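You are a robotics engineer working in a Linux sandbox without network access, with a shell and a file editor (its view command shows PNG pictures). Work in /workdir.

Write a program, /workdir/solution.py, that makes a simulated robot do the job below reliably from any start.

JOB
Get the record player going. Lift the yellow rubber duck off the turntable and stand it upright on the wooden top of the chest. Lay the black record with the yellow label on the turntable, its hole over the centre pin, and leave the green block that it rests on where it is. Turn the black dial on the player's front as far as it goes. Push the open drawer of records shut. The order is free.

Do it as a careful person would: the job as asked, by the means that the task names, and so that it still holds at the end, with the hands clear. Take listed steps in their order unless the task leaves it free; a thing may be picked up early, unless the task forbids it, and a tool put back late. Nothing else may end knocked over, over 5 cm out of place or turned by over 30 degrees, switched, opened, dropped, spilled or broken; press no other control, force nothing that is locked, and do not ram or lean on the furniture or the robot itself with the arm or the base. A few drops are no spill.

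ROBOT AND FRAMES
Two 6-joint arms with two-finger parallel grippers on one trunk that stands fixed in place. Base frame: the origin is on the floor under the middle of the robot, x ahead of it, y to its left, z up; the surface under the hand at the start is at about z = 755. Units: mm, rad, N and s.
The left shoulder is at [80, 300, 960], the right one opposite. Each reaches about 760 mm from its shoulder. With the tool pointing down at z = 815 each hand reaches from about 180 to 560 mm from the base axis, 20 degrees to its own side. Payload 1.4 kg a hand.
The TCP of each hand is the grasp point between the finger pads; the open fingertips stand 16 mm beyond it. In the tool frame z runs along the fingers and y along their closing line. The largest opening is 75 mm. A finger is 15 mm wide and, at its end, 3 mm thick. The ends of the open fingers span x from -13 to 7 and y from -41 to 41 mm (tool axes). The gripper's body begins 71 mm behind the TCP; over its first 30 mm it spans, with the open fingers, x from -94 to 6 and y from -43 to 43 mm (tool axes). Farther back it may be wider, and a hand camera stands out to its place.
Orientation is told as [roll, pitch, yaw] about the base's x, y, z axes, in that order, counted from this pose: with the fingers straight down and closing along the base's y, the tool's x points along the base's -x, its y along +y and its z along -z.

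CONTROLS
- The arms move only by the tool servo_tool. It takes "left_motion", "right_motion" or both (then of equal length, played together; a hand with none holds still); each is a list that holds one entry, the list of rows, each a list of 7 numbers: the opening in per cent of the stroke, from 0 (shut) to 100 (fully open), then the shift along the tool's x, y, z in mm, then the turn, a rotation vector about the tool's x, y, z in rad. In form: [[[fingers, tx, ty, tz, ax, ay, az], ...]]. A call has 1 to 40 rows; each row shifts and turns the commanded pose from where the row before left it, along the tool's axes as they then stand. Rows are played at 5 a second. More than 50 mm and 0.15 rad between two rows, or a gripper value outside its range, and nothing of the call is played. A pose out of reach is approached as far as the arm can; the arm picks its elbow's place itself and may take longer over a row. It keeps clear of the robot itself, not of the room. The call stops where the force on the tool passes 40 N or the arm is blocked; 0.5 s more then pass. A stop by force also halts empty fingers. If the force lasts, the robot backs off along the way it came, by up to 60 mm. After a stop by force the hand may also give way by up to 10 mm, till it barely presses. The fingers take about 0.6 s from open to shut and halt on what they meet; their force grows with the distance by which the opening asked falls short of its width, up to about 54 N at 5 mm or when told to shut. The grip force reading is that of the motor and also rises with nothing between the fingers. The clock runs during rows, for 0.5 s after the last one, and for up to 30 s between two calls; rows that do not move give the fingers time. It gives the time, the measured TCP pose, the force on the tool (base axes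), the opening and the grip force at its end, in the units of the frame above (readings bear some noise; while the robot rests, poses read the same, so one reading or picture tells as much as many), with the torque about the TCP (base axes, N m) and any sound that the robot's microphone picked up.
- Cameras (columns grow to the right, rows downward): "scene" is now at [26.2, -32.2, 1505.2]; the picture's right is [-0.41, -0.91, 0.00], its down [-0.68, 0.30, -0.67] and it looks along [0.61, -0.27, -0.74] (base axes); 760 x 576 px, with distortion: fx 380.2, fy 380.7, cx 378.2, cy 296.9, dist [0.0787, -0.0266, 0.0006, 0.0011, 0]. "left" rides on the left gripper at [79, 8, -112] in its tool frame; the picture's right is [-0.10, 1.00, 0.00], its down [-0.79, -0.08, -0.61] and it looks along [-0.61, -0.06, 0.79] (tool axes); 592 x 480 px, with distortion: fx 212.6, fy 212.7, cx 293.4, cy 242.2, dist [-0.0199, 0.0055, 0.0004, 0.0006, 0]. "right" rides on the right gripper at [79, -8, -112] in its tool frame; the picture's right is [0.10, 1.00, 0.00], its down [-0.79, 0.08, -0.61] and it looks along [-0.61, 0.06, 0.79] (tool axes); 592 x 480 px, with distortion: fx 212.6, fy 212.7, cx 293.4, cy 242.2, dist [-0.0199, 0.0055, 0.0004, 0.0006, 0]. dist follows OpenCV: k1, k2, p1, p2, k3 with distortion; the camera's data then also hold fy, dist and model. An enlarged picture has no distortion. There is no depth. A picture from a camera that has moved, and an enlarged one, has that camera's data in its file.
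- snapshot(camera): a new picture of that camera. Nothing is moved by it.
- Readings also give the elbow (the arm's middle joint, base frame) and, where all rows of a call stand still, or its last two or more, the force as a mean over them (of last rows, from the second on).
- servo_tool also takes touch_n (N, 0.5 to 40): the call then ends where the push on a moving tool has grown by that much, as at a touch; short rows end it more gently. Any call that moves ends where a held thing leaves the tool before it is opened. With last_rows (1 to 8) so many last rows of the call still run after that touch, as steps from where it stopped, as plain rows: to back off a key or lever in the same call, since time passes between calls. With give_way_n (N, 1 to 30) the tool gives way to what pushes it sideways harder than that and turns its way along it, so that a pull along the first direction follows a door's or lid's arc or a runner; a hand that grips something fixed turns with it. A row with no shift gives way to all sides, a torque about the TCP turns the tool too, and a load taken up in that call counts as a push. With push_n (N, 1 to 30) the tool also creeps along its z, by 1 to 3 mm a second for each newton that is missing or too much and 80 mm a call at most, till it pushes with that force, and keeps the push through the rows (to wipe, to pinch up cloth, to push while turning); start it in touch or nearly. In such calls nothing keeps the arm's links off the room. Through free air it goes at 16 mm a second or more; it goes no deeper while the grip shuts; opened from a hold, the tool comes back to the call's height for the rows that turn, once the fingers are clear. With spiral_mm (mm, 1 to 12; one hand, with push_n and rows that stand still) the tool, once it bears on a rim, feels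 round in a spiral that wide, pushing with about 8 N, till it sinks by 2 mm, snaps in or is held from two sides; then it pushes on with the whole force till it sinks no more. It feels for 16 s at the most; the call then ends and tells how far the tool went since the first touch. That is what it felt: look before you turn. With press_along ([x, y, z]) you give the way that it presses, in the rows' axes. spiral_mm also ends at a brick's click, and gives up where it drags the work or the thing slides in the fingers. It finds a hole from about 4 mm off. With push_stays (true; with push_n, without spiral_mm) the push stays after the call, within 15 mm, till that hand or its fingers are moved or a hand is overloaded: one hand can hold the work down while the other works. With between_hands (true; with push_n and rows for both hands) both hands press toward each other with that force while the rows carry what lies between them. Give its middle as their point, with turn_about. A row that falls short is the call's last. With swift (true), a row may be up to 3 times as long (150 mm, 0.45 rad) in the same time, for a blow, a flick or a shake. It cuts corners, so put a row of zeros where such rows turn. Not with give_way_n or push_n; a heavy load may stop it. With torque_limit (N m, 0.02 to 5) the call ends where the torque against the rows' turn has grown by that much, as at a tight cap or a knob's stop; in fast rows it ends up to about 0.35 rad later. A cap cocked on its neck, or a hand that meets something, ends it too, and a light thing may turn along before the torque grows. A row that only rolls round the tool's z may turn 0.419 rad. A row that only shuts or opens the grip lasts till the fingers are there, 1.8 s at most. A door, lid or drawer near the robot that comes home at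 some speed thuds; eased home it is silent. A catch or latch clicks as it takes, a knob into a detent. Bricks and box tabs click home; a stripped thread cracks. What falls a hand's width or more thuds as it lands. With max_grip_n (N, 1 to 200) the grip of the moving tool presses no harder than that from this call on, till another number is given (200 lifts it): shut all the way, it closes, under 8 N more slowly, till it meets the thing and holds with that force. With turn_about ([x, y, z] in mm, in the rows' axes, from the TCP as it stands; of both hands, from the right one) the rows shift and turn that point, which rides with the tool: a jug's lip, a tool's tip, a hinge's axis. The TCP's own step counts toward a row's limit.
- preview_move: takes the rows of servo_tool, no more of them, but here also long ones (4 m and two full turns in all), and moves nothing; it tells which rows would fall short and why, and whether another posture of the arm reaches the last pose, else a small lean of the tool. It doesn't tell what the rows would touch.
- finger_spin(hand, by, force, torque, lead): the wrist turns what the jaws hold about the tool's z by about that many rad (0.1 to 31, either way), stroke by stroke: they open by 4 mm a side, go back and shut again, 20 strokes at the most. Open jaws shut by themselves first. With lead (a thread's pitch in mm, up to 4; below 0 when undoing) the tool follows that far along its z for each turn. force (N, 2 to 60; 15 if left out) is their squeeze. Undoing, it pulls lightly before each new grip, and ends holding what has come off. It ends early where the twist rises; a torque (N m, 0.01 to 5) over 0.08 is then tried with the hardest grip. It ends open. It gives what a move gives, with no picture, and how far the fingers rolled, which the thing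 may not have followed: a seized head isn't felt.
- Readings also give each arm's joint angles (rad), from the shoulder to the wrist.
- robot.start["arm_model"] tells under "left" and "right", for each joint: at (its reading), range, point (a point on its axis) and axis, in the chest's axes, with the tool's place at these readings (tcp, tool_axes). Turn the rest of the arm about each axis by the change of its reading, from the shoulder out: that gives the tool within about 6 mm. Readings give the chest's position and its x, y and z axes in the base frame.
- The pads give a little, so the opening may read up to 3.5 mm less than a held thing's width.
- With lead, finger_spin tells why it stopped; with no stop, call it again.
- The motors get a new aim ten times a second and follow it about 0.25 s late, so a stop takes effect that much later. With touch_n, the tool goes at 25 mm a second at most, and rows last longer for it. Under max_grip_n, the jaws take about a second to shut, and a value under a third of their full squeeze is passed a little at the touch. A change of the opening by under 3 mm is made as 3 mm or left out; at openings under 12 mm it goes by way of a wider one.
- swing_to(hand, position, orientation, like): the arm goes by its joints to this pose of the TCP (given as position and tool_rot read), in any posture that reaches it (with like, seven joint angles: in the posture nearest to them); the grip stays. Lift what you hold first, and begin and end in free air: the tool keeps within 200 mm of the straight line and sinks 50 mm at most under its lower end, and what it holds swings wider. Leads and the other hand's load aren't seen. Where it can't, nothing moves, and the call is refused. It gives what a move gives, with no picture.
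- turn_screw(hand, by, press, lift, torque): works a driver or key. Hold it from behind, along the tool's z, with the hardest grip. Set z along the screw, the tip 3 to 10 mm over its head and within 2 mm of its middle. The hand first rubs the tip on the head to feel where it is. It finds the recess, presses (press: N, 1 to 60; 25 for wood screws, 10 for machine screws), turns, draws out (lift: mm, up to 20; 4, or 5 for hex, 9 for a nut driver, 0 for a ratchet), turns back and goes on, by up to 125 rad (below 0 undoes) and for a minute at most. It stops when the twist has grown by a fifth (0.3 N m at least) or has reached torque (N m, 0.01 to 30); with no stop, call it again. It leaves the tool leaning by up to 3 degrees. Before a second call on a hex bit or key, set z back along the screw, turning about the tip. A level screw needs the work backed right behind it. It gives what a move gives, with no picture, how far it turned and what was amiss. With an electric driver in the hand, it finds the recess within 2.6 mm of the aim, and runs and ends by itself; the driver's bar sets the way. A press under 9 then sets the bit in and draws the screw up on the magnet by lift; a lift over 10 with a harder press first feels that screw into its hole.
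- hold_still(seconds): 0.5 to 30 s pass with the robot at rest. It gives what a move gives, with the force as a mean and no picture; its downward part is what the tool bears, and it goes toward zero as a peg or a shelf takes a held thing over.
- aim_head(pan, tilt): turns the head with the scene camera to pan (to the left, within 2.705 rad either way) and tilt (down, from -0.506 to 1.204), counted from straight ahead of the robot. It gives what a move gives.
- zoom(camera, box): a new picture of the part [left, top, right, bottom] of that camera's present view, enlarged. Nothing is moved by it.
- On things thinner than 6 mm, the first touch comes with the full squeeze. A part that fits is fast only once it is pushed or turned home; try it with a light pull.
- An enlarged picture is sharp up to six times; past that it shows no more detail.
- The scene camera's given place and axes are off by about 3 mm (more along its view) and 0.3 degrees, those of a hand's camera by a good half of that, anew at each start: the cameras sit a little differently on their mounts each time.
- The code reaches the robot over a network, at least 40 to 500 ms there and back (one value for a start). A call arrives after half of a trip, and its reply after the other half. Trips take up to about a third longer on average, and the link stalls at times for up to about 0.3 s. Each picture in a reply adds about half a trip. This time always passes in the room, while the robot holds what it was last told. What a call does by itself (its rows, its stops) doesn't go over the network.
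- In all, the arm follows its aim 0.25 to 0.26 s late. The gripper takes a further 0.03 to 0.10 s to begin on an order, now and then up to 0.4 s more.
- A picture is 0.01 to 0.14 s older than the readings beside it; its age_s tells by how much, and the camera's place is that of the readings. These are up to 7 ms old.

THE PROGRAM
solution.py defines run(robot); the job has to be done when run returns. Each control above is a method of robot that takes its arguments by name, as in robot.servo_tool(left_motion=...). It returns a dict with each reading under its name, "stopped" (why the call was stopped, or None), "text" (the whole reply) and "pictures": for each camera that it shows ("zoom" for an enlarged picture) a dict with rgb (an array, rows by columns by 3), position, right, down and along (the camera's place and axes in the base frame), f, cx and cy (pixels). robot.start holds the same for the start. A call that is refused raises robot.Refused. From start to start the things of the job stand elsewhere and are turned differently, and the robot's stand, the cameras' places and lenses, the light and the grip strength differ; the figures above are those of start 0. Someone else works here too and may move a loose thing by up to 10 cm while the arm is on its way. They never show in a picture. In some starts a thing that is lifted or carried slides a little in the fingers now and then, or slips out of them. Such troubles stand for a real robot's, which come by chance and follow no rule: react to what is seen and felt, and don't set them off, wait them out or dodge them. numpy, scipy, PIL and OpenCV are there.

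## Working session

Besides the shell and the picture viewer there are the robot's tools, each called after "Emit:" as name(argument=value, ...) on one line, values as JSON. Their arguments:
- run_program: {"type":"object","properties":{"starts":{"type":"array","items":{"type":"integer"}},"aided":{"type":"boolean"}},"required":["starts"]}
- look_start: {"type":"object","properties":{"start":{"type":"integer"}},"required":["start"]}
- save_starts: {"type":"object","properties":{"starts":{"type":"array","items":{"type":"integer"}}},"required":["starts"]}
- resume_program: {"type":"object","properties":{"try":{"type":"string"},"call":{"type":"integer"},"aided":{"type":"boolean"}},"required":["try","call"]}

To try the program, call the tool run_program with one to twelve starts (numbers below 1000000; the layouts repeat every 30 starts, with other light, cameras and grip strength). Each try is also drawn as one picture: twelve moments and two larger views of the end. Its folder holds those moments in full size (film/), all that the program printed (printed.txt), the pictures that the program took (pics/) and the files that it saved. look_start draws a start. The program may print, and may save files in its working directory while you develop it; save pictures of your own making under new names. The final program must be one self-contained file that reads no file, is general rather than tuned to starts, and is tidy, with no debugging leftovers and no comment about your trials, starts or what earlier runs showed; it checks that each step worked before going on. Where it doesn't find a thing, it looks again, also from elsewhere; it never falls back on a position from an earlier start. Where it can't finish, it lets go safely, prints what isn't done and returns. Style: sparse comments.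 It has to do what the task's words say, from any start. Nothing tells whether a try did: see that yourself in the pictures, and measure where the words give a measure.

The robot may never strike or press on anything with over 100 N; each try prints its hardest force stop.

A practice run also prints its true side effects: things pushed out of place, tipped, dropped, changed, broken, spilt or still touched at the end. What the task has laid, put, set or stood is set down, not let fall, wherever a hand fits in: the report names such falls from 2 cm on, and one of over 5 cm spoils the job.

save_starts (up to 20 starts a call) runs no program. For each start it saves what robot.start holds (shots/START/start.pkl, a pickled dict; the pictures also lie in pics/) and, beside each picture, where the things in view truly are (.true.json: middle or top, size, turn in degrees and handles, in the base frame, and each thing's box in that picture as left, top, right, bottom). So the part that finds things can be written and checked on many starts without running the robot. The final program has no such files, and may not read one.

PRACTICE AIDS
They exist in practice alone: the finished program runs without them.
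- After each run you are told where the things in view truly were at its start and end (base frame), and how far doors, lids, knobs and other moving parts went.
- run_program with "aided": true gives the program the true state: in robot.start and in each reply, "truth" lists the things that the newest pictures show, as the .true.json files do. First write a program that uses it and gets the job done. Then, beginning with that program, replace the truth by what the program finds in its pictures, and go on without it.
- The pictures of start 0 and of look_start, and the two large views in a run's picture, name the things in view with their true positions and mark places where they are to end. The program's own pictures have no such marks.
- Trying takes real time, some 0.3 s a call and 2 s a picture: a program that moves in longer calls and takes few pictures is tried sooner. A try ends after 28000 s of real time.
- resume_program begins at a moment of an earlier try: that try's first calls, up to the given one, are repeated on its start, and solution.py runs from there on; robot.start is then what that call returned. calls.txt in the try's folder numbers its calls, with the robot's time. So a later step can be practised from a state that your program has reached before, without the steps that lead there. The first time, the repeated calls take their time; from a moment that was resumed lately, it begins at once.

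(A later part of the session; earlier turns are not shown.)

Emit:
run_program(starts=[120,121,122,123,124,125,126,127,128,129,22,1048], aided=true)

```text
start 120: the program ran to its end; ended at 291 s after 153 calls; force stops 0; side effects: none; picture: runs/027_start120/film.png
truly, at the start (base frame, mm): rubber duck middle [789.0, -113.0, 876.0], turned 90.0 degrees; music chest top top [692.0, -283.0, 755.0], turned -129.0 degrees; valse record middle [531.0, -294.0, 816.0], turned -39.0 degrees; turntable top [794.0, -69.0, 839.0], turned -129.0 degrees; record player dial middle [589.0, -88.0, 795.0], turned to 0.0 degrees (shut 0.0, open 60.0); records drawer middle [739.0, -42.0, 626.0], slid to 70.0 (shut 0.0, open 299.0); block of soap middle [531.0, -294.0, 785.0], turned -39.0 degrees; cards drawer middle [519.0, -420.0, 626.0], slid to 0.0 (shut 0.0, open 299.0); tone arm middle [719.0, -208.0, 869.0], turned to -13.6 degrees (shut -14.0, open 0.0); tone arm pivot middle [761.0, -243.0, 854.0], turned to 0.0 degrees (shut 0.0, open 36.0); record player middle [768.0, -100.0, 797.0], turned -129.0 degrees; tango record middle [641.0, -85.0, 590.0], turned -31.0 degrees; maps drawer middle [519.0, -420.0, 474.0], slid to 0.0 (shut 0.0, open 299.0)
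truly, at the end (base frame, mm): rubber duck middle [672.0, -413.0, 792.0], turned -2.0 degrees; music chest top top [692.0, -283.0, 755.0], turned -129.0 degrees; valse record middle [793.0, -68.0, 840.0], turned -165.0 degrees; turntable top [794.0, -69.0, 839.0], turned 77.0 degrees; record player dial middle [589.0, -88.0, 795.0], turned to 60.0 degrees (shut 0.0, open 60.0); records drawer middle [793.0, -87.0, 626.0], slid to -0.0 (shut 0.0, open 299.0); tone arm middle [719.0, -208.0, 869.0], turned to -13.7 degrees (shut -14.0, open 0.0)
truly, parts that move: record player dial turns from 0 (shut) to 60 (open) degrees: 0 at the start, 0 to 60 on the way, 60 at the end; records drawer slides from 0 (shut) to 299 (open) mm: 70 at the start, -0 to 70 on the way, -0 at the end; cards drawer slides from 0 (shut) to 299 (open) mm: 0 at the start, 0 to 0 on the way, 0 at the end; tone arm turns from -14 (shut) to 0 (open) degrees: -13.6 at the start, -13.7 to -13.6 on the way, -13.7 at the end; tone arm pivot turns from 0 (shut) to 36 (open) degrees: 0 at the start, 0 to 0 on the way, 0 at the end; maps drawer slides from 0 (shut) to 299 (open) mm: 0 at the start, 0 to 0 on the way, 0 at the end; turntable turns from 0 (shut) to 360 (open) degrees: 0 at the start, -2.2 to 2487 on the way, 2487 at the end; candles drawer slides from 0 (shut) to 299 (open) mm: 0 at the start, 0 to 0 on the way, 0 at the end
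Done.

start 121: the program ran to its end; ended at 302 s after 130 calls; force stops 1, the hardest at 40 N; side effects: none; picture: runs/027_start121/film.png
truly, at the start (base frame, mm): rubber duck middle [726.0, -78.0, 874.0], turned -13.0 degrees; music chest top top [634.0, -245.0, 752.0], turned -134.0 degrees; valse record middle [473.0, -241.0, 813.0], turned -44.0 degrees; turntable top [754.0, -40.0, 836.0], turned -134.0 degrees; record player dial middle [548.0, -42.0, 792.0], turned to 0.0 degrees (shut 0.0, open 60.0); records drawer middle [702.0, -8.0, 624.0], slid to 70.0 (shut 0.0, open 299.0); block of soap middle [473.0, -241.0, 782.0], turned -44.0 degrees
truly, at the end (base frame, mm): rubber duck middle [609.0, -375.0, 790.0], turned -11.0 degrees; music chest top top [634.0, -245.0, 752.0], turned -134.0 degrees; valse record middle [753.0, -40.0, 837.0], turned -40.0 degrees; turntable top [754.0, -40.0, 836.0], turned -62.0 degrees; record player dial middle [548.0, -42.0, 792.0], turned to 60.0 degrees (shut 0.0, open 60.0); records drawer middle [752.0, -57.0, 624.0], slid to -0.0 (shut 0.0, open 299.0); tone arm middle [667.0, -172.0, 867.0], turned to -13.7 degrees (shut -14.0, open 0.0); tone arm pivot middle [706.0, -210.0, 851.0], turned to 0.0 degrees (shut 0.0, open 36.0); record player plug middle [789.0, -396.0, 852.0], turned -134.0 degrees; block of soap middle [473.0, -241.0, 782.0], turned -44.0 degrees; record player cord middle [776.0, -316.0, 769.0]; record player middle [726.0, -68.0, 794.0], turned -134.0 degrees; turntable middle [754.0, -40.0, 831.0], turned to 6047.7 degrees (shut 0.0, open 360.0)
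truly, parts that move: record player dial turns from 0 (shut) to 60 (open) degrees: 0 at the start, 0 to 60 on the way, 60 at the end; records drawer slides from 0 (shut) to 299 (open) mm: 70 at the start, -0 to 70 on the way, -0 at the end; tone arm turns from -14 (shut) to 0 (open) degrees: -13.6 at the start, -13.7 to -13.6 on the way, -13.7 at the end; cards drawer slides from 0 (shut) to 299 (open) mm: 0 at the start, 0 to 0 on the way, 0 at the end; tone arm pivot turns from 0 (shut) to 36 (open) degrees: 0 at the start, 0 to 0 on the way, 0 at the end; turntable turns from 0 (shut) to 360 (open) degrees: -0 at the start, -0.3 to 6047.7 on the way, 6047.7 at the end; candles drawer slides from 0 (shut) to 299 (open) mm: 0 at the start, 0 to 0 on the way, 0 at the end; batteries drawer slides from 0 (shut) to 299 (open) mm: 0 at the start, 0 to 0 on the way, 0 at the end
Done.

start 122: the program ran to its end; ended at 500 s after 230 calls; force stops 0; side effects: none; picture: runs/027_start122/film.png
truly, at the start (base frame, mm): rubber duck middle [533.0, -541.0, 882.0], turned -135.0 degrees; music chest top top [283.0, -642.0, 760.0], turned -175.0 degrees; valse record middle [162.0, -535.0, 820.0], turned -85.0 degrees; turntable top [506.0, -562.0, 843.0], turned -175.0 degrees; record player dial middle [348.0, -431.0, 799.0], turned to 0.0 degrees (shut 0.0, open 60.0); records drawer middle [487.0, -505.0, 631.0], slid to 70.0 (shut 0.0, open 299.0); block of soap middle [162.0, -535.0, 789.0], turned -85.0 degrees; tone arm middle [355.0, -607.0, 874.0], turned to -13.7 degrees (shut -14.0, open 0.0); tone arm pivot middle [360.0, -661.0, 858.0], turned to -0.0 degrees (shut 0.0, open 36.0); record player cord middle [345.0, -788.0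, 776.0]; record player plug middle [303.0, -857.0, 859.0], turned -175.0 degrees; cards drawer middle [63.0, -615.0, 631.0], slid to 0.0 (shut 0.0, open 299.0); record player middle [466.0, -566.0, 802.0], turned -175.0 degrees; turntable middle [506.0, -562.0, 838.0], turned to 0.0 degrees (shut 0.0, open 360.0); tango record middle [387.0, -465.0, 595.0], turned -77.0 degrees; candle snuffer middle [440.0, 324.0, 477.0], turned 100.0 degrees
truly, at the end (base frame, mm): rubber duck middle [193.0, -755.0, 797.0], turned 151.0 degrees; music chest top top [283.0, -642.0, 760.0], turned -175.0 degrees; valse record middle [507.0, -563.0, 844.0], turned -133.0 degrees; turntable top [506.0, -562.0, 843.0], turned -6.0 degrees; record player dial middle [348.0, -431.0, 799.0], turned to 60.0 degrees (shut 0.0, open 60.0); records drawer middle [493.0, -574.0, 631.0], slid to -0.0 (shut 0.0, open 299.0); block of soap middle [162.0, -535.0, 789.0], turned -85.0 degrees; cards drawer middle [63.0, -615.0, 631.0], slid to 0.0 (shut 0.0, open 299.0); tone arm middle [355.0, -608.0, 874.0], turned to -13.7 degrees (shut -14.0, open 0.0); tone arm pivot middle [360.0, -662.0, 858.0], turned to 0.0 degrees (shut 0.0, open 36.0)
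truly, parts that move: record player dial turns from 0 (shut) to 60 (open) degrees: 0 at the start, 0 to 60 on the way, 60 at the end; records drawer slides from 0 (shut) to 299 (open) mm: 70 at the start, -0 to 70 on the way, -0 at the end; tone arm turns from -14 (shut) to 0 (open) degrees: -13.7 at the start, -13.7 to -13.7 on the way, -13.7 at the end; tone arm pivot turns from 0 (shut) to 36 (open) degrees: -0 at the start, -0 to -0 on the way, 0 at the end; cards drawer slides from 0 (shut) to 299 (open) mm: 0 at the start, 0 to 0 on the way, 0 at the end; turntable turns from 0 (shut) to 360 (open) degrees: 0 at the start, 0 to 10885.2 on the way, 10885.2 at the end; maps drawer slides from 0 (shut) to 299 (open) mm: 0 at the start, 0 to 0 on the way, 0 at the end; candles drawer slides from 0 (shut) to 299 (open) mm: 0 at the start, 0 to 0 on the way, 0 at the end
Hitch: the right arm was short of its pose.
Hitch: the record is not in sight.
Hitch: the record is not in sight.
Hitch: the record is not in sight.
Not done: the record is not on the pin.

start 123: the program ran to its end; ended at 244 s after 122 calls; force stops 0; side effects: none; picture: runs/027_start123/film.png
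truly, at the start (base frame, mm): rubber duck middle [720.0, -21.0, 881.0], turned 114.0 degrees; music chest top top [649.0, -214.0, 759.0], turned -132.0 degrees; valse record middle [488.0, -216.0, 820.0], turned -42.0 degrees; turntable top [762.0, -5.0, 843.0], turned -132.0 degrees; record player dial middle [556.0, -14.0, 799.0], turned to 0.0 degrees (shut 0.0, open 60.0); records drawer middle [709.0, 24.0, 631.0], slid to 70.0 (shut 0.0, open 299.0); block of soap middle [488.0, -216.0, 789.0], turned -42.0 degrees; cards drawer middle [469.0, -342.0, 631.0], slid to 0.0 (shut 0.0, open 299.0); tone arm middle [680.0, -141.0, 874.0], turned to -13.6 degrees (shut -14.0, open 0.0); tone arm pivot middle [720.0, -177.0, 858.0], turned to 0.0 degrees (shut 0.0, open 36.0); record player cord middle [794.0, -280.0, 776.0]; record player plug middle [809.0, -360.0, 859.0], turned -132.0 degrees; maps drawer middle [469.0, -342.0, 479.0], slid to 0.0 (shut 0.0, open 299.0); record player middle [735.0, -35.0, 802.0], turned -132.0 degrees
truly, at the end (base frame, mm): rubber duck middle [657.0, -364.0, 797.0], turned 111.0 degrees; music chest top top [649.0, -214.0, 759.0], turned -132.0 degrees; valse record middle [762.0, -6.0, 844.0], turned -3.0 degrees; turntable top [762.0, -5.0, 843.0], turned -22.0 degrees; record player dial middle [556.0, -14.0, 799.0], turned to 60.0 degrees (shut 0.0, open 60.0); records drawer middle [760.0, -23.0, 631.0], slid to -0.0 (shut 0.0, open 299.0); tone arm middle [680.0, -141.0, 874.0], turned to -13.7 degrees (shut -14.0, open 0.0); tone arm pivot middle [720.0, -177.0, 858.0], turned to 0.0 degrees (shut 0.0, open 36.0); block of soap middle [488.0, -216.0, 789.0], turned -42.0 degrees
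truly, parts that move: record player dial turns from 0 (shut) to 60 (open) degrees: 0 at the start, 0 to 60 on the way, 60 at the end; records drawer slides from 0 (shut) to 299 (open) mm: 70 at the start, -0 to 70 on the way, -0 at the end; cards drawer slides from 0 (shut) to 299 (open) mm: 0 at the start, 0 to 0 on the way, 0 at the end; tone arm turns from -14 (shut) to 0 (open) degrees: -13.6 at the start, -13.7 to -13.6 on the way, -13.7 at the end; tone arm pivot turns from 0 (shut) to 36 (open) degrees: 0 at the start, 0 to 0 on the way, 0 at the end; maps drawer slides from 0 (shut) to 299 (open) mm: 0 at the start, 0 to 0 on the way, 0 at the end; turntable turns from 0 (shut) to 360 (open) degrees: 0 at the start, -3.2 to 2140.9 on the way, 2140.9 at the end; candles drawer slides from 0 (shut) to 299 (open) mm: 0 at the start, 0 to 0 on the way, 0 at the end
Done.

start 124: the program ran to its end; ended at 523 s after 187 calls; force stops 0; side effects: none; picture: runs/027_start124/film.png
truly, at the start (base frame, mm): rubber duck middle [710.0, -20.0, 872.0], turned -133.0 degrees; valse record middle [485.0, -248.0, 811.0], turned -42.0 degrees; record player dial middle [552.0, -46.0, 790.0], turned to 0.0 degrees (shut 0.0, open 60.0); records drawer middle [704.0, -7.0, 622.0], slid to 70.0 (shut 0.0, open 299.0); block of soap middle [485.0, -248.0, 780.0], turned -42.0 degrees
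truly, at the end (base frame, mm): rubber duck middle [626.0, -379.0, 788.0], turned -97.0 degrees; music chest top top [646.0, -246.0, 750.0], turned -132.0 degrees; valse record middle [758.0, -37.0, 835.0], turned 48.0 degrees; turntable top [758.0, -36.0, 834.0], turned 26.0 degrees; record player dial middle [552.0, -46.0, 790.0], turned to 60.0 degrees (shut 0.0, open 60.0); records drawer middle [756.0, -54.0, 622.0], slid to -0.0 (shut 0.0, open 299.0); block of soap middle [485.0, -248.0, 780.0], turned -42.0 degrees; record player plug middle [806.0, -391.0, 850.0], turned -132.0 degrees; tone arm pivot middle [717.0, -208.0, 849.0], turned to 0.0 degrees (shut 0.0, open 36.0); tone arm middle [676.0, -172.0, 865.0], turned to -13.7 degrees (shut -14.0, open 0.0); record player cord middle [791.0, -312.0, 767.0]; cards drawer middle [466.0, -374.0, 622.0], slid to 0.0 (shut 0.0, open 299.0); record player middle [731.0, -66.0, 793.0], turned -132.0 degrees
truly, parts that move: record player dial turns from 0 (shut) to 60 (open) degrees: 0 at the start, 0 to 60 on the way, 60 at the end; records drawer slides from 0 (shut) to 299 (open) mm: 70 at the start, -0 to 70 on the way, -0 at the end; tone arm turns from -14 (shut) to 0 (open) degrees: -13.6 at the start, -13.7 to -13.6 on the way, -13.7 at the end; cards drawer slides from 0 (shut) to 299 (open) mm: 0 at the start, 0 to 0 on the way, 0 at the end; tone arm pivot turns from 0 (shut) to 36 (open) degrees: 0 at the start, 0 to 0 on the way, 0 at the end; turntable turns from 0 (shut) to 360 (open) degrees: 0 at the start, -2.8 to 40.3 on the way, -2.8 at the end; turntable turns from 0 (shut) to 360 (open) degrees: 0 at the start, -18.5 to 2928.2 on the way, 2928.2 at the end; candles drawer slides from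 0 (shut) to 299 (open) mm: 0 at the start, 0 to 0 on the way, 0 at the end
Done.

start 125: the program ran to its end; ended at 331 s after 121 calls; force stops 0; side effects: none; picture: runs/027_start125/film.png
truly, at the start (base frame, mm): rubber duck middle [612.0, -632.0, 873.0], turned -100.0 degrees; music chest top top [381.0, -651.0, 751.0], turned -176.0 degrees; valse record middle [262.0, -542.0, 812.0], turned -86.0 degrees; turntable top [606.0, -575.0, 835.0], turned -176.0 degrees; record player dial middle [450.0, -441.0, 791.0], turned to 0.0 degrees (shut 0.0, open 60.0); records drawer middle [587.0, -517.0, 623.0], slid to 70.0 (shut 0.0, open 299.0); block of soap middle [262.0, -542.0, 781.0], turned -86.0 degrees; tone arm middle [453.0, -618.0, 866.0], turned to -13.6 degrees (shut -14.0, open 0.0); tone arm pivot middle [458.0, -672.0, 850.0], turned to 0.0 degrees (shut 0.0, open 36.0); cards drawer middle [162.0, -620.0, 623.0], slid to 0.0 (shut 0.0, open 299.0); record player plug middle [397.0, -866.0, 851.0], turned -176.0 degrees
truly, at the end (base frame, mm): rubber duck middle [261.0, -738.0, 789.0], turned -63.0 degrees; music chest top top [381.0, -651.0, 751.0], turned -176.0 degrees; valse record middle [605.0, -575.0, 836.0], turned 11.0 degrees; turntable top [606.0, -575.0, 835.0], turned -112.0 degrees; record player dial middle [450.0, -441.0, 791.0], turned to 60.0 degrees (shut 0.0, open 60.0); records drawer middle [593.0, -587.0, 623.0], slid to -0.0 (shut 0.0, open 299.0)
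truly, parts that move: record player dial turns from 0 (shut) to 60 (open) degrees: 0 at the start, 0 to 60 on the way, 60 at the end; records drawer slides from 0 (shut) to 299 (open) mm: 70 at the start, -0 to 70 on the way, -0 at the end; tone arm turns from -14 (shut) to 0 (open) degrees: -13.6 at the start, -13.7 to -13.6 on the way, -13.7 at the end; tone arm pivot turns from 0 (shut) to 36 (open) degrees: 0 at the start, 0 to 0 on the way, 0 at the end; cards drawer slides from 0 (shut) to 299 (open) mm: 0 at the start, 0 to 0 on the way, 0 at the end; turntable turns from 0 (shut) to 360 (open) degrees: -0 at the start, -0 to 3074.8 on the way, 3074.8 at the end; candles drawer slides from 0 (shut) to 299 (open) mm: 0 at the start, 0 to 0 on the way, 0 at the end; maps drawer slides from 0 (shut) to 299 (open) mm: 0 at the start, 0 to 0 on the way, 0 at the end
Done.

start 126: the program ran to its end; ended at 349 s after 156 calls; force stops 0; side effects: none; picture: runs/027_start126/film.png
truly, at the start (base frame, mm): rubber duck middle [725.0, -4.0, 875.0], turned 122.0 degrees; music chest top top [640.0, -248.0, 753.0], turned -132.0 degrees; valse record middle [478.0, -252.0, 814.0], turned -42.0 degrees; turntable top [749.0, -38.0, 837.0], turned -132.0 degrees; record player dial middle [544.0, -49.0, 793.0], turned to 0.0 degrees (shut 0.0, open 60.0); records drawer middle [696.0, -9.0, 625.0], slid to 70.0 (shut 0.0, open 299.0); block of soap middle [478.0, -252.0, 783.0], turned -42.0 degrees; cards drawer middle [461.0, -378.0, 625.0], slid to 0.0 (shut 0.0, open 299.0); tone arm middle [669.0, -174.0, 868.0], turned to -13.6 degrees (shut -14.0, open 0.0); tone arm pivot middle [710.0, -210.0, 852.0], turned to 0.0 degrees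 (shut 0.0, open 36.0); record player cord middle [785.0, -313.0, 770.0]; record player middle [723.0, -68.0, 795.0], turned -132.0 degrees; record player plug middle [801.0, -392.0, 853.0], turned -132.0 degrees; maps drawer middle [461.0, -378.0, 473.0], slid to 0.0 (shut 0.0, open 299.0); tango record middle [596.0, -48.0, 588.0], turned -34.0 degrees; turntable middle [749.0, -38.0, 832.0], turned to -0.0 degrees (shut 0.0, open 360.0)
truly, at the end (base frame, mm): rubber duck middle [671.0, -376.0, 791.0], turned 177.0 degrees; music chest top top [640.0, -248.0, 753.0], turned -132.0 degrees; valse record middle [750.0, -38.0, 838.0], turned 90.0 degrees; turntable top [749.0, -38.0, 837.0], turned 42.0 degrees; record player dial middle [544.0, -49.0, 793.0], turned to 60.0 degrees (shut 0.0, open 60.0); records drawer middle [748.0, -56.0, 625.0], slid to -0.0 (shut 0.0, open 299.0); block of soap middle [478.0, -252.0, 783.0], turned -42.0 degrees; record player plug middle [801.0, -392.0, 853.0], turned -132.0 degrees; tone arm pivot middle [710.0, -210.0, 852.0], turned to 0.0 degrees (shut 0.0, open 36.0); tone arm middle [669.0, -174.0, 868.0], turned to -13.7 degrees (shut -14.0, open 0.0); record player cord middle [785.0, -313.0, 770.0]; cards drawer middle [461.0, -378.0, 625.0], slid to 0.0 (shut 0.0, open 299.0); record player middle [723.0, -68.0, 795.0], turned -132.0 degrees; turntable middle [749.0, -38.0, 832.0], turned to 5226.1 degrees (shut 0.0, open 360.0)
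truly, parts that move: record player dial turns from 0 (shut) to 60 (open) degrees: 0 at the start, 0 to 60 on the way, 60 at the end; records drawer slides from 0 (shut) to 299 (open) mm: 70 at the start, 0 to 70 on the way, -0 at the end; cards drawer slides from 0 (shut) to 299 (open) mm: 0 at the start, 0 to 0 on the way, 0 at the end; tone arm turns from -14 (shut) to 0 (open) degrees: -13.6 at the start, -13.7 to -13.6 on the way, -13.7 at the end; tone arm pivot turns from 0 (shut) to 36 (open) degrees: 0 at the start, 0 to 0 on the way, 0 at the end; maps drawer slides from 0 (shut) to 299 (open) mm: 0 at the start, 0 to 0 on the way, 0 at the end; turntable turns from 0 (shut) to 360 (open) degrees: -0 at the start, -63.9 to 5226.1 on the way, 5226.1 at the end; candles drawer slides from 0 (shut) to 299 (open) mm: 0 at the start, 0 to 0 on the way, 0 at the end
Done.

start 127: the program ran to its end; ended at 236 s after 120 calls; force stops 0; side effects: none; picture: runs/027_start127/film.png
truly, at the start (base frame, mm): rubber duck middle [721.0, -74.0, 885.0], turned 160.0 degrees; music chest top top [631.0, -258.0, 763.0], turned -135.0 degrees; valse record middle [470.0, -251.0, 824.0], turned -45.0 degrees; turntable top [754.0, -56.0, 847.0], turned -135.0 degrees; record player dial middle [549.0, -53.0, 803.0], turned to 0.0 degrees (shut 0.0, open 60.0); records drawer middle [703.0, -23.0, 635.0], slid to 70.0 (shut 0.0, open 299.0); block of soap middle [470.0, -251.0, 793.0], turned -45.0 degrees; cards drawer middle [444.0, -376.0, 635.0], slid to 0.0 (shut 0.0, open 299.0); tone arm middle [665.0, -186.0, 878.0], turned to -13.6 degrees (shut -14.0, open 0.0); tone arm pivot middle [704.0, -225.0, 862.0], turned to 0.0 degrees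 (shut 0.0, open 36.0); record player cord middle [772.0, -332.0, 780.0]; record player plug middle [783.0, -412.0, 863.0], turned -135.0 degrees; record player middle [726.0, -84.0, 805.0], turned -135.0 degrees; maps drawer middle [444.0, -376.0, 483.0], slid to 0.0 (shut 0.0, open 299.0); tango record middle [601.0, -55.0, 598.0], turned -37.0 degrees; turntable middle [754.0, -56.0, 842.0], turned to 0.0 degrees (shut 0.0, open 360.0)
truly, at the end (base frame, mm): rubber duck middle [661.0, -392.0, 801.0], turned 154.0 degrees; music chest top top [631.0, -258.0, 763.0], turned -135.0 degrees; valse record middle [755.0, -55.0, 848.0], turned 162.0 degrees; turntable top [754.0, -56.0, 847.0], turned 141.0 degrees; record player dial middle [549.0, -53.0, 803.0], turned to 60.0 degrees (shut 0.0, open 60.0); records drawer middle [752.0, -73.0, 635.0], slid to -0.0 (shut 0.0, open 299.0); tone arm middle [665.0, -186.0, 878.0], turned to -13.7 degrees (shut -14.0, open 0.0); tone arm pivot middle [704.0, -225.0, 862.0], turned to 0.0 degrees (shut 0.0, open 36.0); block of soap middle [470.0, -251.0, 793.0], turned -45.0 degrees; turntable middle [754.0, -56.0, 842.0], turned to 5123.5 degrees (shut 0.0, open 360.0); record player middle [726.0, -84.0, 805.0], turned -135.0 degrees
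truly, parts that move: record player dial turns from 0 (shut) to 60 (open) degrees: 0 at the start, 0 to 60 on the way, 60 at the end; records drawer slides from 0 (shut) to 299 (open) mm: 70 at the start, -0 to 70 on the way, -0 at the end; cards drawer slides from 0 (shut) to 299 (open) mm: 0 at the start, 0 to 0 on the way, 0 at the end; tone arm turns from -14 (shut) to 0 (open) degrees: -13.6 at the start, -13.7 to -13.6 on the way, -13.7 at the end; tone arm pivot turns from 0 (shut) to 36 (open) degrees: 0 at the start, 0 to 0 on the way, 0 at the end; maps drawer slides from 0 (shut) to 299 (open) mm: 0 at the start, 0 to 0 on the way, 0 at the end; turntable turns from 0 (shut) to 360 (open) degrees: 0 at the start, -1.3 to 5123.5 on the way, 5123.5 at the end; candles drawer slides from 0 (shut) to 299 (open) mm: 0 at the start, 0 to 0 on the way, 0 at the end
Done.

start 128: the program ran to its end; ended at 290 s after 138 calls; force stops 0; side effects: none; picture: runs/027_start128/film.png
truly, at the start (base frame, mm): rubber duck middle [708.0, -84.0, 872.0], turned 108.0 degrees; music chest top top [633.0, -265.0, 750.0], turned -132.0 degrees; valse record middle [472.0, -269.0, 811.0], turned -42.0 degrees; record player dial middle [538.0, -66.0, 790.0], turned to 0.0 degrees (shut 0.0, open 60.0); records drawer middle [690.0, -26.0, 622.0], slid to 70.0 (shut 0.0, open 299.0); block of soap middle [472.0, -269.0, 780.0], turned -42.0 degrees; tone arm middle [662.0, -191.0, 865.0], turned to -13.6 degrees (shut -14.0, open 0.0)
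truly, at the end (base frame, mm): rubber duck middle [626.0, -404.0, 788.0], turned 32.0 degrees; music chest top top [633.0, -265.0, 750.0], turned -132.0 degrees; valse record middle [743.0, -56.0, 835.0], turned 10.0 degrees; turntable top [743.0, -55.0, 834.0], turned -87.0 degrees; record player dial middle [538.0, -66.0, 790.0], turned to 60.0 degrees (shut 0.0, open 60.0); records drawer middle [742.0, -73.0, 622.0], slid to -0.0 (shut 0.0, open 299.0); tone arm middle [662.0, -191.0, 865.0], turned to -13.7 degrees (shut -14.0, open 0.0); tone arm pivot middle [703.0, -227.0, 849.0], turned to 0.0 degrees (shut 0.0, open 36.0); turntable middle [743.0, -55.0, 829.0], turned to 4635.4 degrees (shut 0.0, open 360.0); block of soap middle [472.0, -269.0, 780.0], turned -42.0 degrees
truly, parts that move: record player dial turns from 0 (shut) to 60 (open) degrees: 0 at the start, 0 to 60 on the way, 60 at the end; records drawer slides from 0 (shut) to 299 (open) mm: 70 at the start, -0 to 70 on the way, -0 at the end; tone arm turns from -14 (shut) to 0 (open) degrees: -13.6 at the start, -13.7 to -13.6 on the way, -13.7 at the end; tone arm pivot turns from 0 (shut) to 36 (open) degrees: 0 at the start, 0 to 0 on the way, 0 at the end; cards drawer slides from 0 (shut) to 299 (open) mm: 0 at the start, 0 to 0 on the way, 0 at the end; turntable turns from 0 (shut) to 360 (open) degrees: -0 at the start, -1 to 77.2 on the way, 74.8 at the end; turntable turns from 0 (shut) to 360 (open) degrees: -0 at the start, -0 to 4635.4 on the way, 4635.4 at the end; candles drawer slides from 0 (shut) to 299 (open) mm: 0 at the start, 0 to 0 on the way, 0 at the end
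Done.

start 129: the program ran to its end; ended at 267 s after 107 calls; force stops 0; side effects: rubber duck was dragged, not carried; picture: runs/027_start129/film.png
truly, at the start (base frame, mm): rubber duck middle [791.0, -38.0, 879.0], turned -37.0 degrees; music chest top top [646.0, -286.0, 758.0], turned -129.0 degrees; valse record middle [485.0, -297.0, 819.0], turned -39.0 degrees; turntable top [747.0, -72.0, 842.0], turned -129.0 degrees; record player dial middle [542.0, -92.0, 798.0], turned to 0.0 degrees (shut 0.0, open 60.0); records drawer middle [692.0, -45.0, 629.0], slid to 70.0 (shut 0.0, open 299.0); block of soap middle [485.0, -297.0, 788.0], turned -39.0 degrees; tone arm middle [672.0, -211.0, 872.0], turned to -13.6 degrees (shut -14.0, open 0.0); cards drawer middle [473.0, -424.0, 629.0], slid to 0.0 (shut 0.0, open 299.0); tone arm pivot middle [714.0, -245.0, 857.0], turned to 0.0 degrees (shut 0.0, open 36.0); record player middle [721.0, -103.0, 800.0], turned -129.0 degrees; record player cord middle [794.0, -345.0, 775.0]; tango record middle [594.0, -88.0, 593.0], turned -31.0 degrees; turntable middle [747.0, -72.0, 836.0], turned to 0.0 degrees (shut 0.0, open 360.0); record player plug middle [813.0, -423.0, 858.0], turned -129.0 degrees; maps drawer middle [473.0, -424.0, 477.0], slid to 0.0 (shut 0.0, open 299.0)
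truly, at the end (base frame, mm): rubber duck middle [749.0, -127.0, 879.0], turned -161.0 degrees; music chest top top [646.0, -286.0, 758.0], turned -129.0 degrees; valse record middle [485.0, -297.0, 819.0], turned -39.0 degrees; turntable top [747.0, -72.0, 842.0], turned 106.0 degrees; record player dial middle [542.0, -92.0, 798.0], turned to 0.0 degrees (shut 0.0, open 60.0); records drawer middle [746.0, -89.0, 629.0], slid to -0.0 (shut 0.0, open 299.0); record player plug middle [813.0, -423.0, 858.0], turned -129.0 degrees; tone arm middle [672.0, -211.0, 872.0], turned to -13.7 degrees (shut -14.0, open 0.0); tone arm pivot middle [714.0, -245.0, 857.0], turned to 0.0 degrees (shut 0.0, open 36.0); block of soap middle [485.0, -297.0, 788.0], turned -39.0 degrees; record player cord middle [794.0, -345.0, 775.0]
truly, parts that move: record player dial turns from 0 (shut) to 60 (open) degrees: 0 at the start, 0 to 0 on the way, 0 at the end; records drawer slides from 0 (shut) to 299 (open) mm: 70 at the start, -0 to 70 on the way, -0 at the end; tone arm turns from -14 (shut) to 0 (open) degrees: -13.6 at the start, -13.7 to -13.6 on the way, -13.7 at the end; cards drawer slides from 0 (shut) to 299 (open) mm: 0 at the start, 0 to 0 on the way, 0 at the end; tone arm pivot turns from 0 (shut) to 36 (open) degrees: 0 at the start, 0 to 0 on the way, 0 at the end; turntable turns from 0 (shut) to 360 (open) degrees: 0 at the start, -1.7 to 125.9 on the way, 124.3 at the end; maps drawer slides from 0 (shut) to 299 (open) mm: 0 at the start, 0 to 0 on the way, 0 at the end; candles drawer slides from 0 (shut) to 299 (open) mm: 0 at the start, 0 to 0 on the way, 0 at the end
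Hitch: the duck is not where it was.
Hitch: the duck is not where it was.
Hitch: the duck is not where it was.
Hitch: the duck is not where it was.
Hitch: the duck is not where it was.
Not done: the duck is not stood on the chest; the record is not on the pin; the dial is not at its stop.

start 22: the program ran to its end; ended at 276 s after 128 calls; force stops 0; side effects: none; picture: runs/027_start22/film.png
truly, at the start (base frame, mm): rubber duck middle [736.0, -123.0, 881.0], turned 138.0 degrees; music chest top top [639.0, -277.0, 759.0], turned -136.0 degrees; valse record middle [478.0, -267.0, 820.0], turned -46.0 degrees; turntable top [765.0, -76.0, 843.0], turned -136.0 degrees; record player dial middle [560.0, -71.0, 799.0], turned to 0.0 degrees (shut 0.0, open 60.0); records drawer middle [714.0, -43.0, 631.0], slid to 70.0 (shut 0.0, open 299.0); block of soap middle [478.0, -267.0, 789.0], turned -46.0 degrees; cards drawer middle [450.0, -392.0, 631.0], slid to 0.0 (shut 0.0, open 299.0); tone arm middle [674.0, -205.0, 874.0], turned to -13.6 degrees (shut -14.0, open 0.0); tone arm pivot middle [712.0, -244.0, 858.0], turned to 0.0 degrees (shut 0.0, open 36.0); record player cord middle [778.0, -353.0, 776.0]; record player middle [736.0, -104.0, 802.0], turned -136.0 degrees; record player plug middle [788.0, -433.0, 859.0], turned -136.0 degrees; maps drawer middle [450.0, -392.0, 479.0], slid to 0.0 (shut 0.0, open 299.0); tango record middle [612.0, -73.0, 595.0], turned -38.0 degrees; turntable middle [765.0, -76.0, 838.0], turned to -0.0 degrees (shut 0.0, open 360.0)
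truly, at the end (base frame, mm): rubber duck middle [625.0, -428.0, 797.0], turned 162.0 degrees; music chest top top [639.0, -277.0, 759.0], turned -136.0 degrees; valse record middle [765.0, -75.0, 844.0], turned -86.0 degrees; turntable top [765.0, -76.0, 843.0], turned 170.0 degrees; record player dial middle [560.0, -71.0, 799.0], turned to 60.0 degrees (shut 0.0, open 60.0); records drawer middle [763.0, -93.0, 631.0], slid to -0.0 (shut 0.0, open 299.0); tone arm middle [674.0, -205.0, 874.0], turned to -13.7 degrees (shut -14.0, open 0.0); tone arm pivot middle [712.0, -244.0, 858.0], turned to 0.0 degrees (shut 0.0, open 36.0); block of soap middle [478.0, -267.0, 789.0], turned -46.0 degrees; turntable middle [765.0, -76.0, 838.0], turned to 4374.1 degrees (shut 0.0, open 360.0)
truly, parts that move: record player dial turns from 0 (shut) to 60 (open) degrees: 0 at the start, 0 to 60 on the way, 60 at the end; records drawer slides from 0 (shut) to 299 (open) mm: 70 at the start, 0 to 70 on the way, -0 at the end; cards drawer slides from 0 (shut) to 299 (open) mm: 0 at the start, 0 to 0 on the way, 0 at the end; tone arm turns from -14 (shut) to 0 (open) degrees: -13.6 at the start, -13.7 to -13.6 on the way, -13.7 at the end; tone arm pivot turns from 0 (shut) to 36 (open) degrees: 0 at the start, 0 to 0 on the way, 0 at the end; maps drawer slides from 0 (shut) to 299 (open) mm: 0 at the start, 0 to 0 on the way, 0 at the end; turntable turns from 0 (shut) to 360 (open) degrees: -0 at the start, -13.6 to 4374.1 on the way, 4374.1 at the end; candles drawer slides from 0 (shut) to 299 (open) mm: 0 at the start, 0 to 0 on the way, 0 at the end
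Done.

start 1048: the program ran to its end; ended at 286 s after 144 calls; force stops 1, the hardest at 40 N; side effects: none; picture: runs/027_start1048/film.png
truly, at the start (base frame, mm): rubber duck middle [749.0, -84.0, 874.0], turned -16.0 degrees; music chest top top [631.0, -254.0, 752.0], turned -134.0 degrees; valse record middle [470.0, -250.0, 813.0], turned -44.0 degrees; turntable top [750.0, -48.0, 836.0], turned -134.0 degrees; record player dial middle [544.0, -51.0, 792.0], turned to 0.0 degrees (shut 0.0, open 60.0); records drawer middle [698.0, -17.0, 624.0], slid to 70.0 (shut 0.0, open 299.0); block of soap middle [470.0, -250.0, 782.0], turned -44.0 degrees; cards drawer middle [447.0, -376.0, 624.0], slid to 0.0 (shut 0.0, open 299.0); tone arm middle [663.0, -181.0, 867.0], turned to -13.6 degrees (shut -14.0, open 0.0); tone arm pivot middle [703.0, -219.0, 851.0], turned to 0.0 degrees (shut 0.0, open 36.0); record player cord middle [773.0, -325.0, 769.0]; record player plug middle [786.0, -404.0, 852.0], turned -134.0 degrees; record player middle [722.0, -77.0, 795.0], turned -134.0 degrees; maps drawer middle [447.0, -376.0, 472.0], slid to 0.0 (shut 0.0, open 299.0); tango record middle [596.0, -51.0, 588.0], turned -36.0 degrees; turntable middle [750.0, -48.0, 831.0], turned to 0.0 degrees (shut 0.0, open 360.0)
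truly, at the end (base frame, mm): rubber duck middle [621.0, -381.0, 790.0], turned -11.0 degrees; music chest top top [631.0, -254.0, 752.0], turned -134.0 degrees; valse record middle [750.0, -49.0, 837.0], turned 46.0 degrees; turntable top [750.0, -48.0, 836.0], turned 25.0 degrees; record player dial middle [544.0, -51.0, 792.0], turned to 60.0 degrees (shut 0.0, open 60.0); records drawer middle [748.0, -66.0, 624.0], slid to -0.0 (shut 0.0, open 299.0); block of soap middle [470.0, -250.0, 782.0], turned -44.0 degrees; record player plug middle [786.0, -404.0, 852.0], turned -134.0 degrees; tone arm pivot middle [703.0, -219.0, 851.0], turned to 0.0 degrees (shut 0.0, open 36.0); tone arm middle [663.0, -181.0, 867.0], turned to -13.7 degrees (shut -14.0, open 0.0); record player cord middle [773.0, -325.0, 769.0]; cards drawer middle [447.0, -376.0, 624.0], slid to 0.0 (shut 0.0, open 299.0); record player middle [722.0, -77.0, 795.0], turned -134.0 degrees; turntable middle [750.0, -48.0, 831.0], turned to 5960.5 degrees (shut 0.0, open 360.0)
truly, parts that move: record player dial turns from 0 (shut) to 60 (open) degrees: 0 at the start, 0 to 60 on the way, 60 at the end; records drawer slides from 0 (shut) to 299 (open) mm: 70 at the start, -0 to 70 on the way, -0 at the end; cards drawer slides from 0 (shut) to 299 (open) mm: 0 at the start, 0 to 0 on the way, 0 at the end; tone arm turns from -14 (shut) to 0 (open) degrees: -13.6 at the start, -13.7 to -13.6 on the way, -13.7 at the end; tone arm pivot turns from 0 (shut) to 36 (open) degrees: 0 at the start, 0 to 0 on the way, 0 at the end; maps drawer slides from 0 (shut) to 299 (open) mm: 0 at the start, 0 to 0 on the way, 0 at the end; turntable turns from 0 (shut) to 360 (open) degrees: 0 at the start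, -0.9 to 5960.5 on the way, 5960.5 at the end; candles drawer slides from 0 (shut) to 299 (open) mm: 0 at the start, 0 to 0 on the way, 0 at the end
Hitch: the duck is not where it was.
Done.
```

```bash
cd /workdir/dev; cat lg.py; grep -nE "duck|Hitch|helpful" /workdir/runs/027_start129/dev.txt | grep -v "^.*#.* t[0-9]" | cut -c1-200 | head -70
```

```text
import pickle,sys,glob
exec(open('/workdir/dev/main.py').read())
np.set_printoptions(precision=1,suppress=True,linewidth=200); d=np.degrees
def load(run):
    if '_' not in run: run=sorted(glob.glob('/workdir/runs/*_start'+run))[-1].split('/')[-1]
    return pickle.load(open(f'/workdir/runs/{run}/log.pkl','rb'))
def bgr(p,g=.7): return np.clip((p['rgb'][:,:,::-1]/255.)**g*255,0,255).astype(np.uint8).copy()
def tile(ims,cols,w,out='/workdir/dev/t.jpg'):
    h=int(w*.8); ims=[cv2.resize(i,(w,h),interpolation=cv2.INTER_AREA) for i in ims]
    while len(ims)%cols: ims.append(ims[0]*0)
    cv2.imwrite(out,np.vstack([np.hstack(ims[i:i+cols]) for i in range(0,len(ims),cols)]))
def pic(L,n):
    p=list(L[n-1][2]['pictures'].values())[0]
    return p if p['rgb'].ndim==3 else dict(p,rgb=cv2.imdecode(p['rgb'],1))
def job_at(st,L,n):
    class R: start=st
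    j=Job(R); S=L[n-1][4]
    for a in (j.arm,j.spare):
        a.origin,a.frame=S['origin'],S['frame']; a.reply=([st]+[l[2] for l in L[:n] if 'right_width' in l[2]])[-1]
    j.arm.error,j.arm.doubt,j.arm.load=S['error'],S['doubt'],S['load']; j.arm.opening=j.arm.width
    for k in ('duck','duck_yaw','record','block','drawer'): setattr(j,k,S[k])
    if S['eye']: j.eye_fit=EdgeFit(None,None,None,None,S['eye'][1],np.eye(6)); j.eye_fit.x=S['eye'][0]
    return j
def view_at(st,L,n):
    j=job_at(st,L,n); cam=L[n-1][1]['camera']; m=n
    while L[m-1][0]!='snapshot' or L[m-1][1]['camera']!=cam: m-=1
    return j,j.view_of(cam,pic(L,n),View(pic(L,m)).white)
def draw(p,fit):
    im=bgr(p); im[...,0]=np.where(fit.free<.5,np.minimum(im[...,0].astype(int)+60,255),im[...,0])
    P,uv,t,n=fit.visible(fit.x); off,tr=fit.offsets(uv,t,n,2)
    for u,k in zip(uv,tr*np.exp(-.5*off**2)): cv2.circle(im,tuple(np.round(u*8).astype(int)),10,(0,255,0) if k>.4 else (0,0,255),-1,cv2.LINE_AA,3)
    return im
def dbox(im,v,lo,hi,c=(0,0,255),p=np.zeros(3),A=np.eye(3)):
    import itertools
    C=np.array(list(itertools.product(*zip(lo,hi))),float)
    for a,b in itertools.combinations(C,2):
        if (a!=b).sum()==1: cv2.polylines(im,[v.project(p+np.linspace(a,b,8)@A.T).astype(np.int32)],False,c,1,cv2.LINE_AA)
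def dballs(im,v,C,R,c=(0,255,0)):
    for x,r in zip(C,R):
        dd=(x-v.position)@v.axes[:,2]
        if dd>r: cv2.circle(im,tuple(int(k) for k in v.project(x)),int(v.focal[0]*r/dd),c,1,cv2.LINE_AA)
if __name__=='__main__':
    st,L=load(sys.argv[1]); tile([bgr(pic(L,int(n))) for n in sys.argv[4:]],int(sys.argv[2]),int(sys.argv[3]))
1: TRUE duck [-54  13 121] y92 t0 TRUE record [340 -60  61] y90 t0 TRUE dial 0 TRUE drawer 70 TRUE soap [340 -60  30] y90 t0 TRUE arm -14 TRUE pivot 0
23:find_duck 0.90 [-54.8  14.3  84.5] 92 
24:  #7 zoom scene spot_duck<spot_things<scan<sur 
25:fit_duck 0.91 [-54.2  13.2  84.9] 92 
28:survey duck [-54.2  13.2  84.9] 92 record [339.6 -57.8  59.1] n [ 0.2 -0.1] drawer 70.0 [2.1s]
73:find_duck 0.90 [-55.   14.4  84.5] 92 
74:  #29 zoom scene spot_duck<spot_things<scan<sur 
75:fit_duck 0.92 [-54.3  13.2  84.9] 91 
78:survey duck [-54.3  13.2  84.9] 91 record [339.6 -57.7  59. ] n [ 0.2 -0.1] drawer 0.0 [2.7s]
79:helpful_turn -160 [8.9s]
93:  #40 zoom scene scan<survey<pick_duck<move_duc 
111:find_duck 0.90 [-32.8  46.1  84.5] 56 
112:  #42 zoom scene spot_duck<spot_things<scan<sur 
113:fit_duck 0.92 [-31.8  44.3  84.9] 54 
114:survey duck [-31.8  44.3  84.9] 54 record [339.7 -57.8  59.1] n [ 0.2 -0.1] drawer 0.0 [2.8s]
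115:helpful_turn -120 [10.9s]
129:  #52 zoom scene scan<survey<pick_duck<move_duc 
147:find_duck 0.91 [ 4.6 55.8 84.4] 22 
148:  #54 zoom scene spot_duck<spot_things<scan<sur 
149:fit_duck 0.92 [ 5.4 54.1 84.7] 15 
150:survey duck [ 5.4 54.1 84.7] 15 record [339.7 -57.8  59.1] n [ 0.2 -0.1] drawer 0.0 [2.4s]
151:helpful_turn -80 [10.6s]
166:  #65 zoom scene scan<survey<pick_duck<move_duc 
183:find_duck 0.90 [42.  37.3 84.3] 341 
184:  #67 zoom scene spot_duck<spot_things<scan<sur 
185:fit_duck 0.92 [42.1 36.6 84.6] -25 
186:survey duck [42.1 36.6 84.6] -25 record [339.7 -57.8  59.2] n [ 0.2 -0.1] drawer 0.0 [2.3s]
187:helpful_turn 0 [1.7s]
189:best the duck 5
192:  #70 snapshot right sight_player<sight_duck<reach_ 
194:fit_duck 0.68 [42.5 36.6 85.3] -33 
195:find_duck 0.00 None 0 
196:Hitch: the duck is not where it was.
216:find_duck 0.91 [42.2 37.3 84.3] 341 
217:  #75 zoom scene spot_duck<spot_things<scan<sur 
218:fit_duck 0.92 [42.2 36.6 84.5] -25 
219:survey duck [42.2 36.6 84.5] -25 record [339.7 -58.   59.2] n [ 0.2 -0.1] drawer 0.0 [1.9s]
220:helpful_turn 0 [1.7s]
222:best the duck 5
225:  #78 snapshot right sight_player<sight_duck<reach_ 
227:fit_duck 0.68 [42.5 36.6 85.3] -34 
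228:find_duck 0.00 None 0 
229:Hitch: the duck is not where it was.
249:find_duck 0.91 [42.  37.3 84.3] 341 
250:  #83 zoom scene spot_duck<spot_things<scan<sur 
251:fit_duck 0.92 [42.1 36.6 84.6] -25 
252:survey duck [42.1 36.6 84.6] -25 record [339.7 -57.8  59. ] n [ 0.2 -0.1] drawer 0.0 [1.9s]
253:helpful_turn 0 [1.6s]
255:best the duck 5
258:  #86 snapshot right sight_player<sight_duck<reach_ 
260:fit_duck 0.66 [42.5 36.7 85.5] -34 
261:find_duck 0.00 None 0 
262:Hitch: the duck is not where it was.
282:find_duck 0.91 [42.1 37.3 84.3] -19 
283:  #91 zoom scene spot_duck<spot_things<scan<sur 
284:fit_duck 0.92 [42.1 36.7 84.5] -25 
285:survey duck [42.1 36.7 84.5] -25 record [339.7 -57.8  59.1] n [ 0.2 -0.1] drawer 0.0 [1.9s]
286:helpful_turn 0 [1.7s]
288:best the duck 5
291:  #94 snapshot right sight_player<sight_duck<reach_ 
293:fit_duck 0.66 [42.5 36.8 85.5] -34 
294:find_duck 0.00 None 0 
295:Hitch: the duck is not where it was.
315:find_duck 0.90 [41.9 37.5 84.3] 340 
316:  #99 zoom scene spot_duck<spot_things<scan<sur 
317:fit_duck 0.92 [42.1 36.6 84.6] -25 
318:survey duck [42.1 36.6 84.6] -25 record [339.7 -57.7  59. ] n [ 0.2 -0.1] drawer 0.0 [2.1s]
319:helpful_turn 0 [1.8s]
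321:best the duck 5
324:  #102 snapshot right sight_player<sight_duck<reach_ 
```

```bash
cd /workdir/dev; grep -nE "label|Hitch|survey|TRUE record" /workdir/runs/027_start122/dev.txt | grep -v "^.*#.* t[0-9]" | grep -v "#.*scan<survey<attempt *$" | cut -c1-180 | head -70; grep -E "helpful|survey " /workdir/runs/027_start124/dev.txt | grep -v "#"
```

```text
1: TRUE duck [-29 -18 123] y40 t2 TRUE record [340 -60  61] y90 t0 TRUE dial 0 TRUE drawer 70 TRUE soap [340 -60  30] y90 t0 TRUE arm -14 TRUE pivot -0
7:fit_label 0.90 [338.4 -59.7  62.1] n [ 0.3 -0.3] 
8:fit_label 0.86 [342.4 -76.3  84.1] n [-0.2  1.3] 
9:fit_label 0.58 [331.2 -14.5   1.4] n [ 0.1 -0.4] 
10:fit_label 0.41 [-73.4  25.3  58. ] n [ 0. -0.] 
11:fit_label 0.43 [-52.8   4.4  81.4] n [ 0.1 -0.3] 
12:fit_label 0.40 [-124.6   77.2   -0.4] n [-0.1  0. ] 
13:fit_label 0.35 [  7.2 -62.3 163.3] n [-10.9 -24. ] 
14:fit_label 0.43 [-72.1  23.7  59. ] n [ 0.2 -0.1] 
15:fit_label 0.43 [-51.6   3.   82.4] n [ 0.3 -0.3] 
16:fit_label 0.40 [-123.2   75.6    0.6] n [-0.  0.] 
17:fit_label 0.43 [-59.5   8.4  86.9] n [-11.8 -26. ] 
18:fit_label 0.90 [338.4 -59.9  62.3] n [ 0.3 -0.3] 
19:fit_label 0.85 [342.7 -76.4  84.3] n [-0.1  1.3] 
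20:fit_label 0.58 [331.3 -14.7   1.5] n [ 0.1 -0.5] 
21:find_label 0.90 [338.4 -59.9  62.3] n [ 0.3 -0.3] 
23:fit_label 0.98 [339.9 -60.2  62.3] n [0.  0.2] 
24:fit_label 0.98 [339.8 -59.8  61.6] n [0.1 0.1] 
25:fit_label 0.85 [338.2 -53.   52.6] n [ 0.2 -1.1] 
26:fit_label 0.98 [339.8 -59.8  61.7] n [0.  0.1] 
27:find_label 0.98 [339.8 -59.8  61.6] n [0.1 0.1] 
33:survey duck [-29.2 -19.4  84.9] 46 record [339.8 -59.8  61.6] n [0.1 0.1] drawer 70.0 [2.3s]
61:  #27 snapshot scene scan<survey<attempt  TRUE drawer -0
64:fit_label 0.91 [338.3 -59.6  62.2] n [ 0.3 -0.3] 
65:fit_label 0.86 [342.1 -76.3  84.2] n [-0.2  1.2] 
66:fit_label 0.58 [330.9 -15.    1. ] n [ 0.2 -0.4] 
67:fit_label 0.41 [-73.5  25.2  57.9] n [ 0.1 -0. ] 
68:fit_label 0.42 [-52.9   4.6  81.5] n [ 0.1 -0.2] 
69:fit_label 0.40 [-124.7   77.4   -0.3] n [-0.1  0. ] 
70:fit_label 0.35 [  4.5 -58.8 159.9] n [-10.2 -23.9] 
71:fit_label 0.43 [-72.1  23.7  58.9] n [ 0.2 -0.1] 
72:fit_label 0.43 [-51.5   3.1  82.4] n [ 0.3 -0.3] 
73:fit_label 0.40 [-123.3   75.7    0.7] n [-0. -0.] 
74:fit_label 0.43 [-59.6   8.3  87. ] n [-11.5 -25.9] 
75:fit_label 0.91 [338.4 -59.8  62.4] n [ 0.3 -0.3] 
76:fit_label 0.86 [342.4 -76.4  84.4] n [-0.1  1.3] 
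77:fit_label 0.58 [331.1 -15.2   1.3] n [ 0.1 -0.4] 
78:find_label 0.91 [338.4 -59.8  62.4] n [ 0.3 -0.3] 
80:fit_label 0.98 [339.9 -60.2  62.3] n [0.  0.2] 
81:fit_label 0.98 [339.8 -59.7  61.7] n [0.  0.1] 
82:fit_label 0.85 [338.2 -52.9  52.6] n [ 0.2 -1.1] 
83:fit_label 0.98 [339.8 -59.7  61.7] n [0.  0.1] 
84:find_label 0.98 [339.8 -59.7  61.7] n [0.  0.1] 
90:survey duck [-29.2 -19.2  84.9] 46 record [339.8 -59.7  61.7] n [0.  0.1] drawer 0.0 [2.5s]
104:  #41 zoom scene scan<survey<pick_duck<move_duc 
106:fit_label 0.91 [338.3 -59.6  62.1] n [ 0.3 -0.3] 
107:fit_label 0.86 [342.3 -76.2  84. ] n [-0.1  1.3] 
108:fit_label 0.58 [331.  -14.7   1.1] n [ 0.2 -0.4] 
109:fit_label 0.39 [-79.5  56.   63.1] n [ 0.2 -0.3] 
110:fit_label 0.38 [-58.8  34.5  86.6] n [ 0.2 -0.2] 
111:fit_label 0.31 [-129.1  108.4    1.1] n [ 0.1 -0.1] 
112:fit_label 0.35 [-61.3  40.4  85.2] n [ 10.1 -20.4] 
113:fit_label 0.91 [338.4 -59.7  62.3] n [ 0.3 -0.3] 
114:fit_label 0.86 [342.6 -76.2  84.2] n [-0.1  1.3] 
115:fit_label 0.58 [331.1 -14.8   1.3] n [ 0.1 -0.4] 
116:fit_label 0.39 [-79.4  55.5  63.3] n [ 0.3 -0.2] 
117:fit_label 0.38 [-58.8  34.   86.9] n [ 0.2 -0.2] 
118:fit_label 0.31 [-128.6  107.8    1. ] n [ 0.1 -0.1] 
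119:fit_label 0.53 [-145.8  133.4  -21.3] n [  5.2 -30.6] 
120:find_label 0.91 [338.3 -59.6  62.1] n [ 0.3 -0.3] 
122:fit_label 0.98 [339.9 -60.2  62.3] n [0.  0.2] 
123:fit_label 0.98 [339.8 -59.6  61.6] n [0.  0.1] 
124:fit_label 0.87 [338.3 -53.6  53.5] n [ 0.3 -1. ] 
125:fit_label 0.98 [339.8 -59.7  61.6] n [0.  0.1] 
126:find_label 0.98 [339.8 -59.6  61.6] n [0.  0.1] 
130:survey duck [-34.1   7.2  84.6] 1 record [339.8 -59.6  61.6] n [0.  0.1] drawer 0.0 [2.4s]
163:fit_label 0.91 [338.5 -59.7  62.3] n [ 0.3 -0.3] 
164:fit_label 0.87 [342.3 -76.3  84.3] n [-0.2  1.2] 
165:fit_label 0.58 [331.1 -15.1   1. ] n [ 0.2 -0.4] 
166:fit_label 0.37 [334.8 129.8  60.8] n [-0.1  0. ] 
survey duck [ 20.1 -46.6  84.7] 6 record [339.5 -58.8  60.5] n [0.1 0.1] drawer 70.0 [2.3s]
survey duck [ 20.1 -46.6  84.7] 6 record [339.4 -58.9  60.5] n [0.1 0.1] drawer 0.0 [3.3s]
helpful_turn -20 [13.0s]
survey duck [ -2.4 -52.2  84.5] 278 record [339.4 -58.8  60.4] n [0.1 0. ] drawer 0.0 [2.5s]
helpful_turn 40 [13.2s]
survey duck [ 31.  -33.7  84.9] 36 record [339.4 -58.8  60.4] n [0.1 0. ] drawer 0.0 [2.5s]
helpful_turn -60 [15.1s]
survey duck [ -1.7 -43.   84.5] -3 record [339.4 -58.8  60.4] n [0. 0.] drawer 0.0 [2.2s]
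helpful_turn -20 [16.5s]
survey duck [-15.9 -43.1  84.5] 281 record [339.4 -58.9  60.5] n [0.1 0. ] drawer 0.0 [2.4s]
helpful_turn 40 [12.8s]
survey duck [ 14.6 -41.2  84.8] 19 record [339.4 -58.8  60.4] n [0.1 0. ] drawer 0.0 [2.5s]
survey duck [341.2 131.4   0.9] 35 record [339.4 -58.9  60.5] n [0.1 0.1] drawer 0.0 [2.3s]
survey duck [341.2 131.1   0.9] 36 record [-0.3  0.3 85. ] n [0. 0.] drawer 0.0 [2.6s]
survey duck [341.3 131.2   0.9] 396 record [-0.   0.5 85. ] n [ 0. -0.] drawer 0.0 [2.7s]
```

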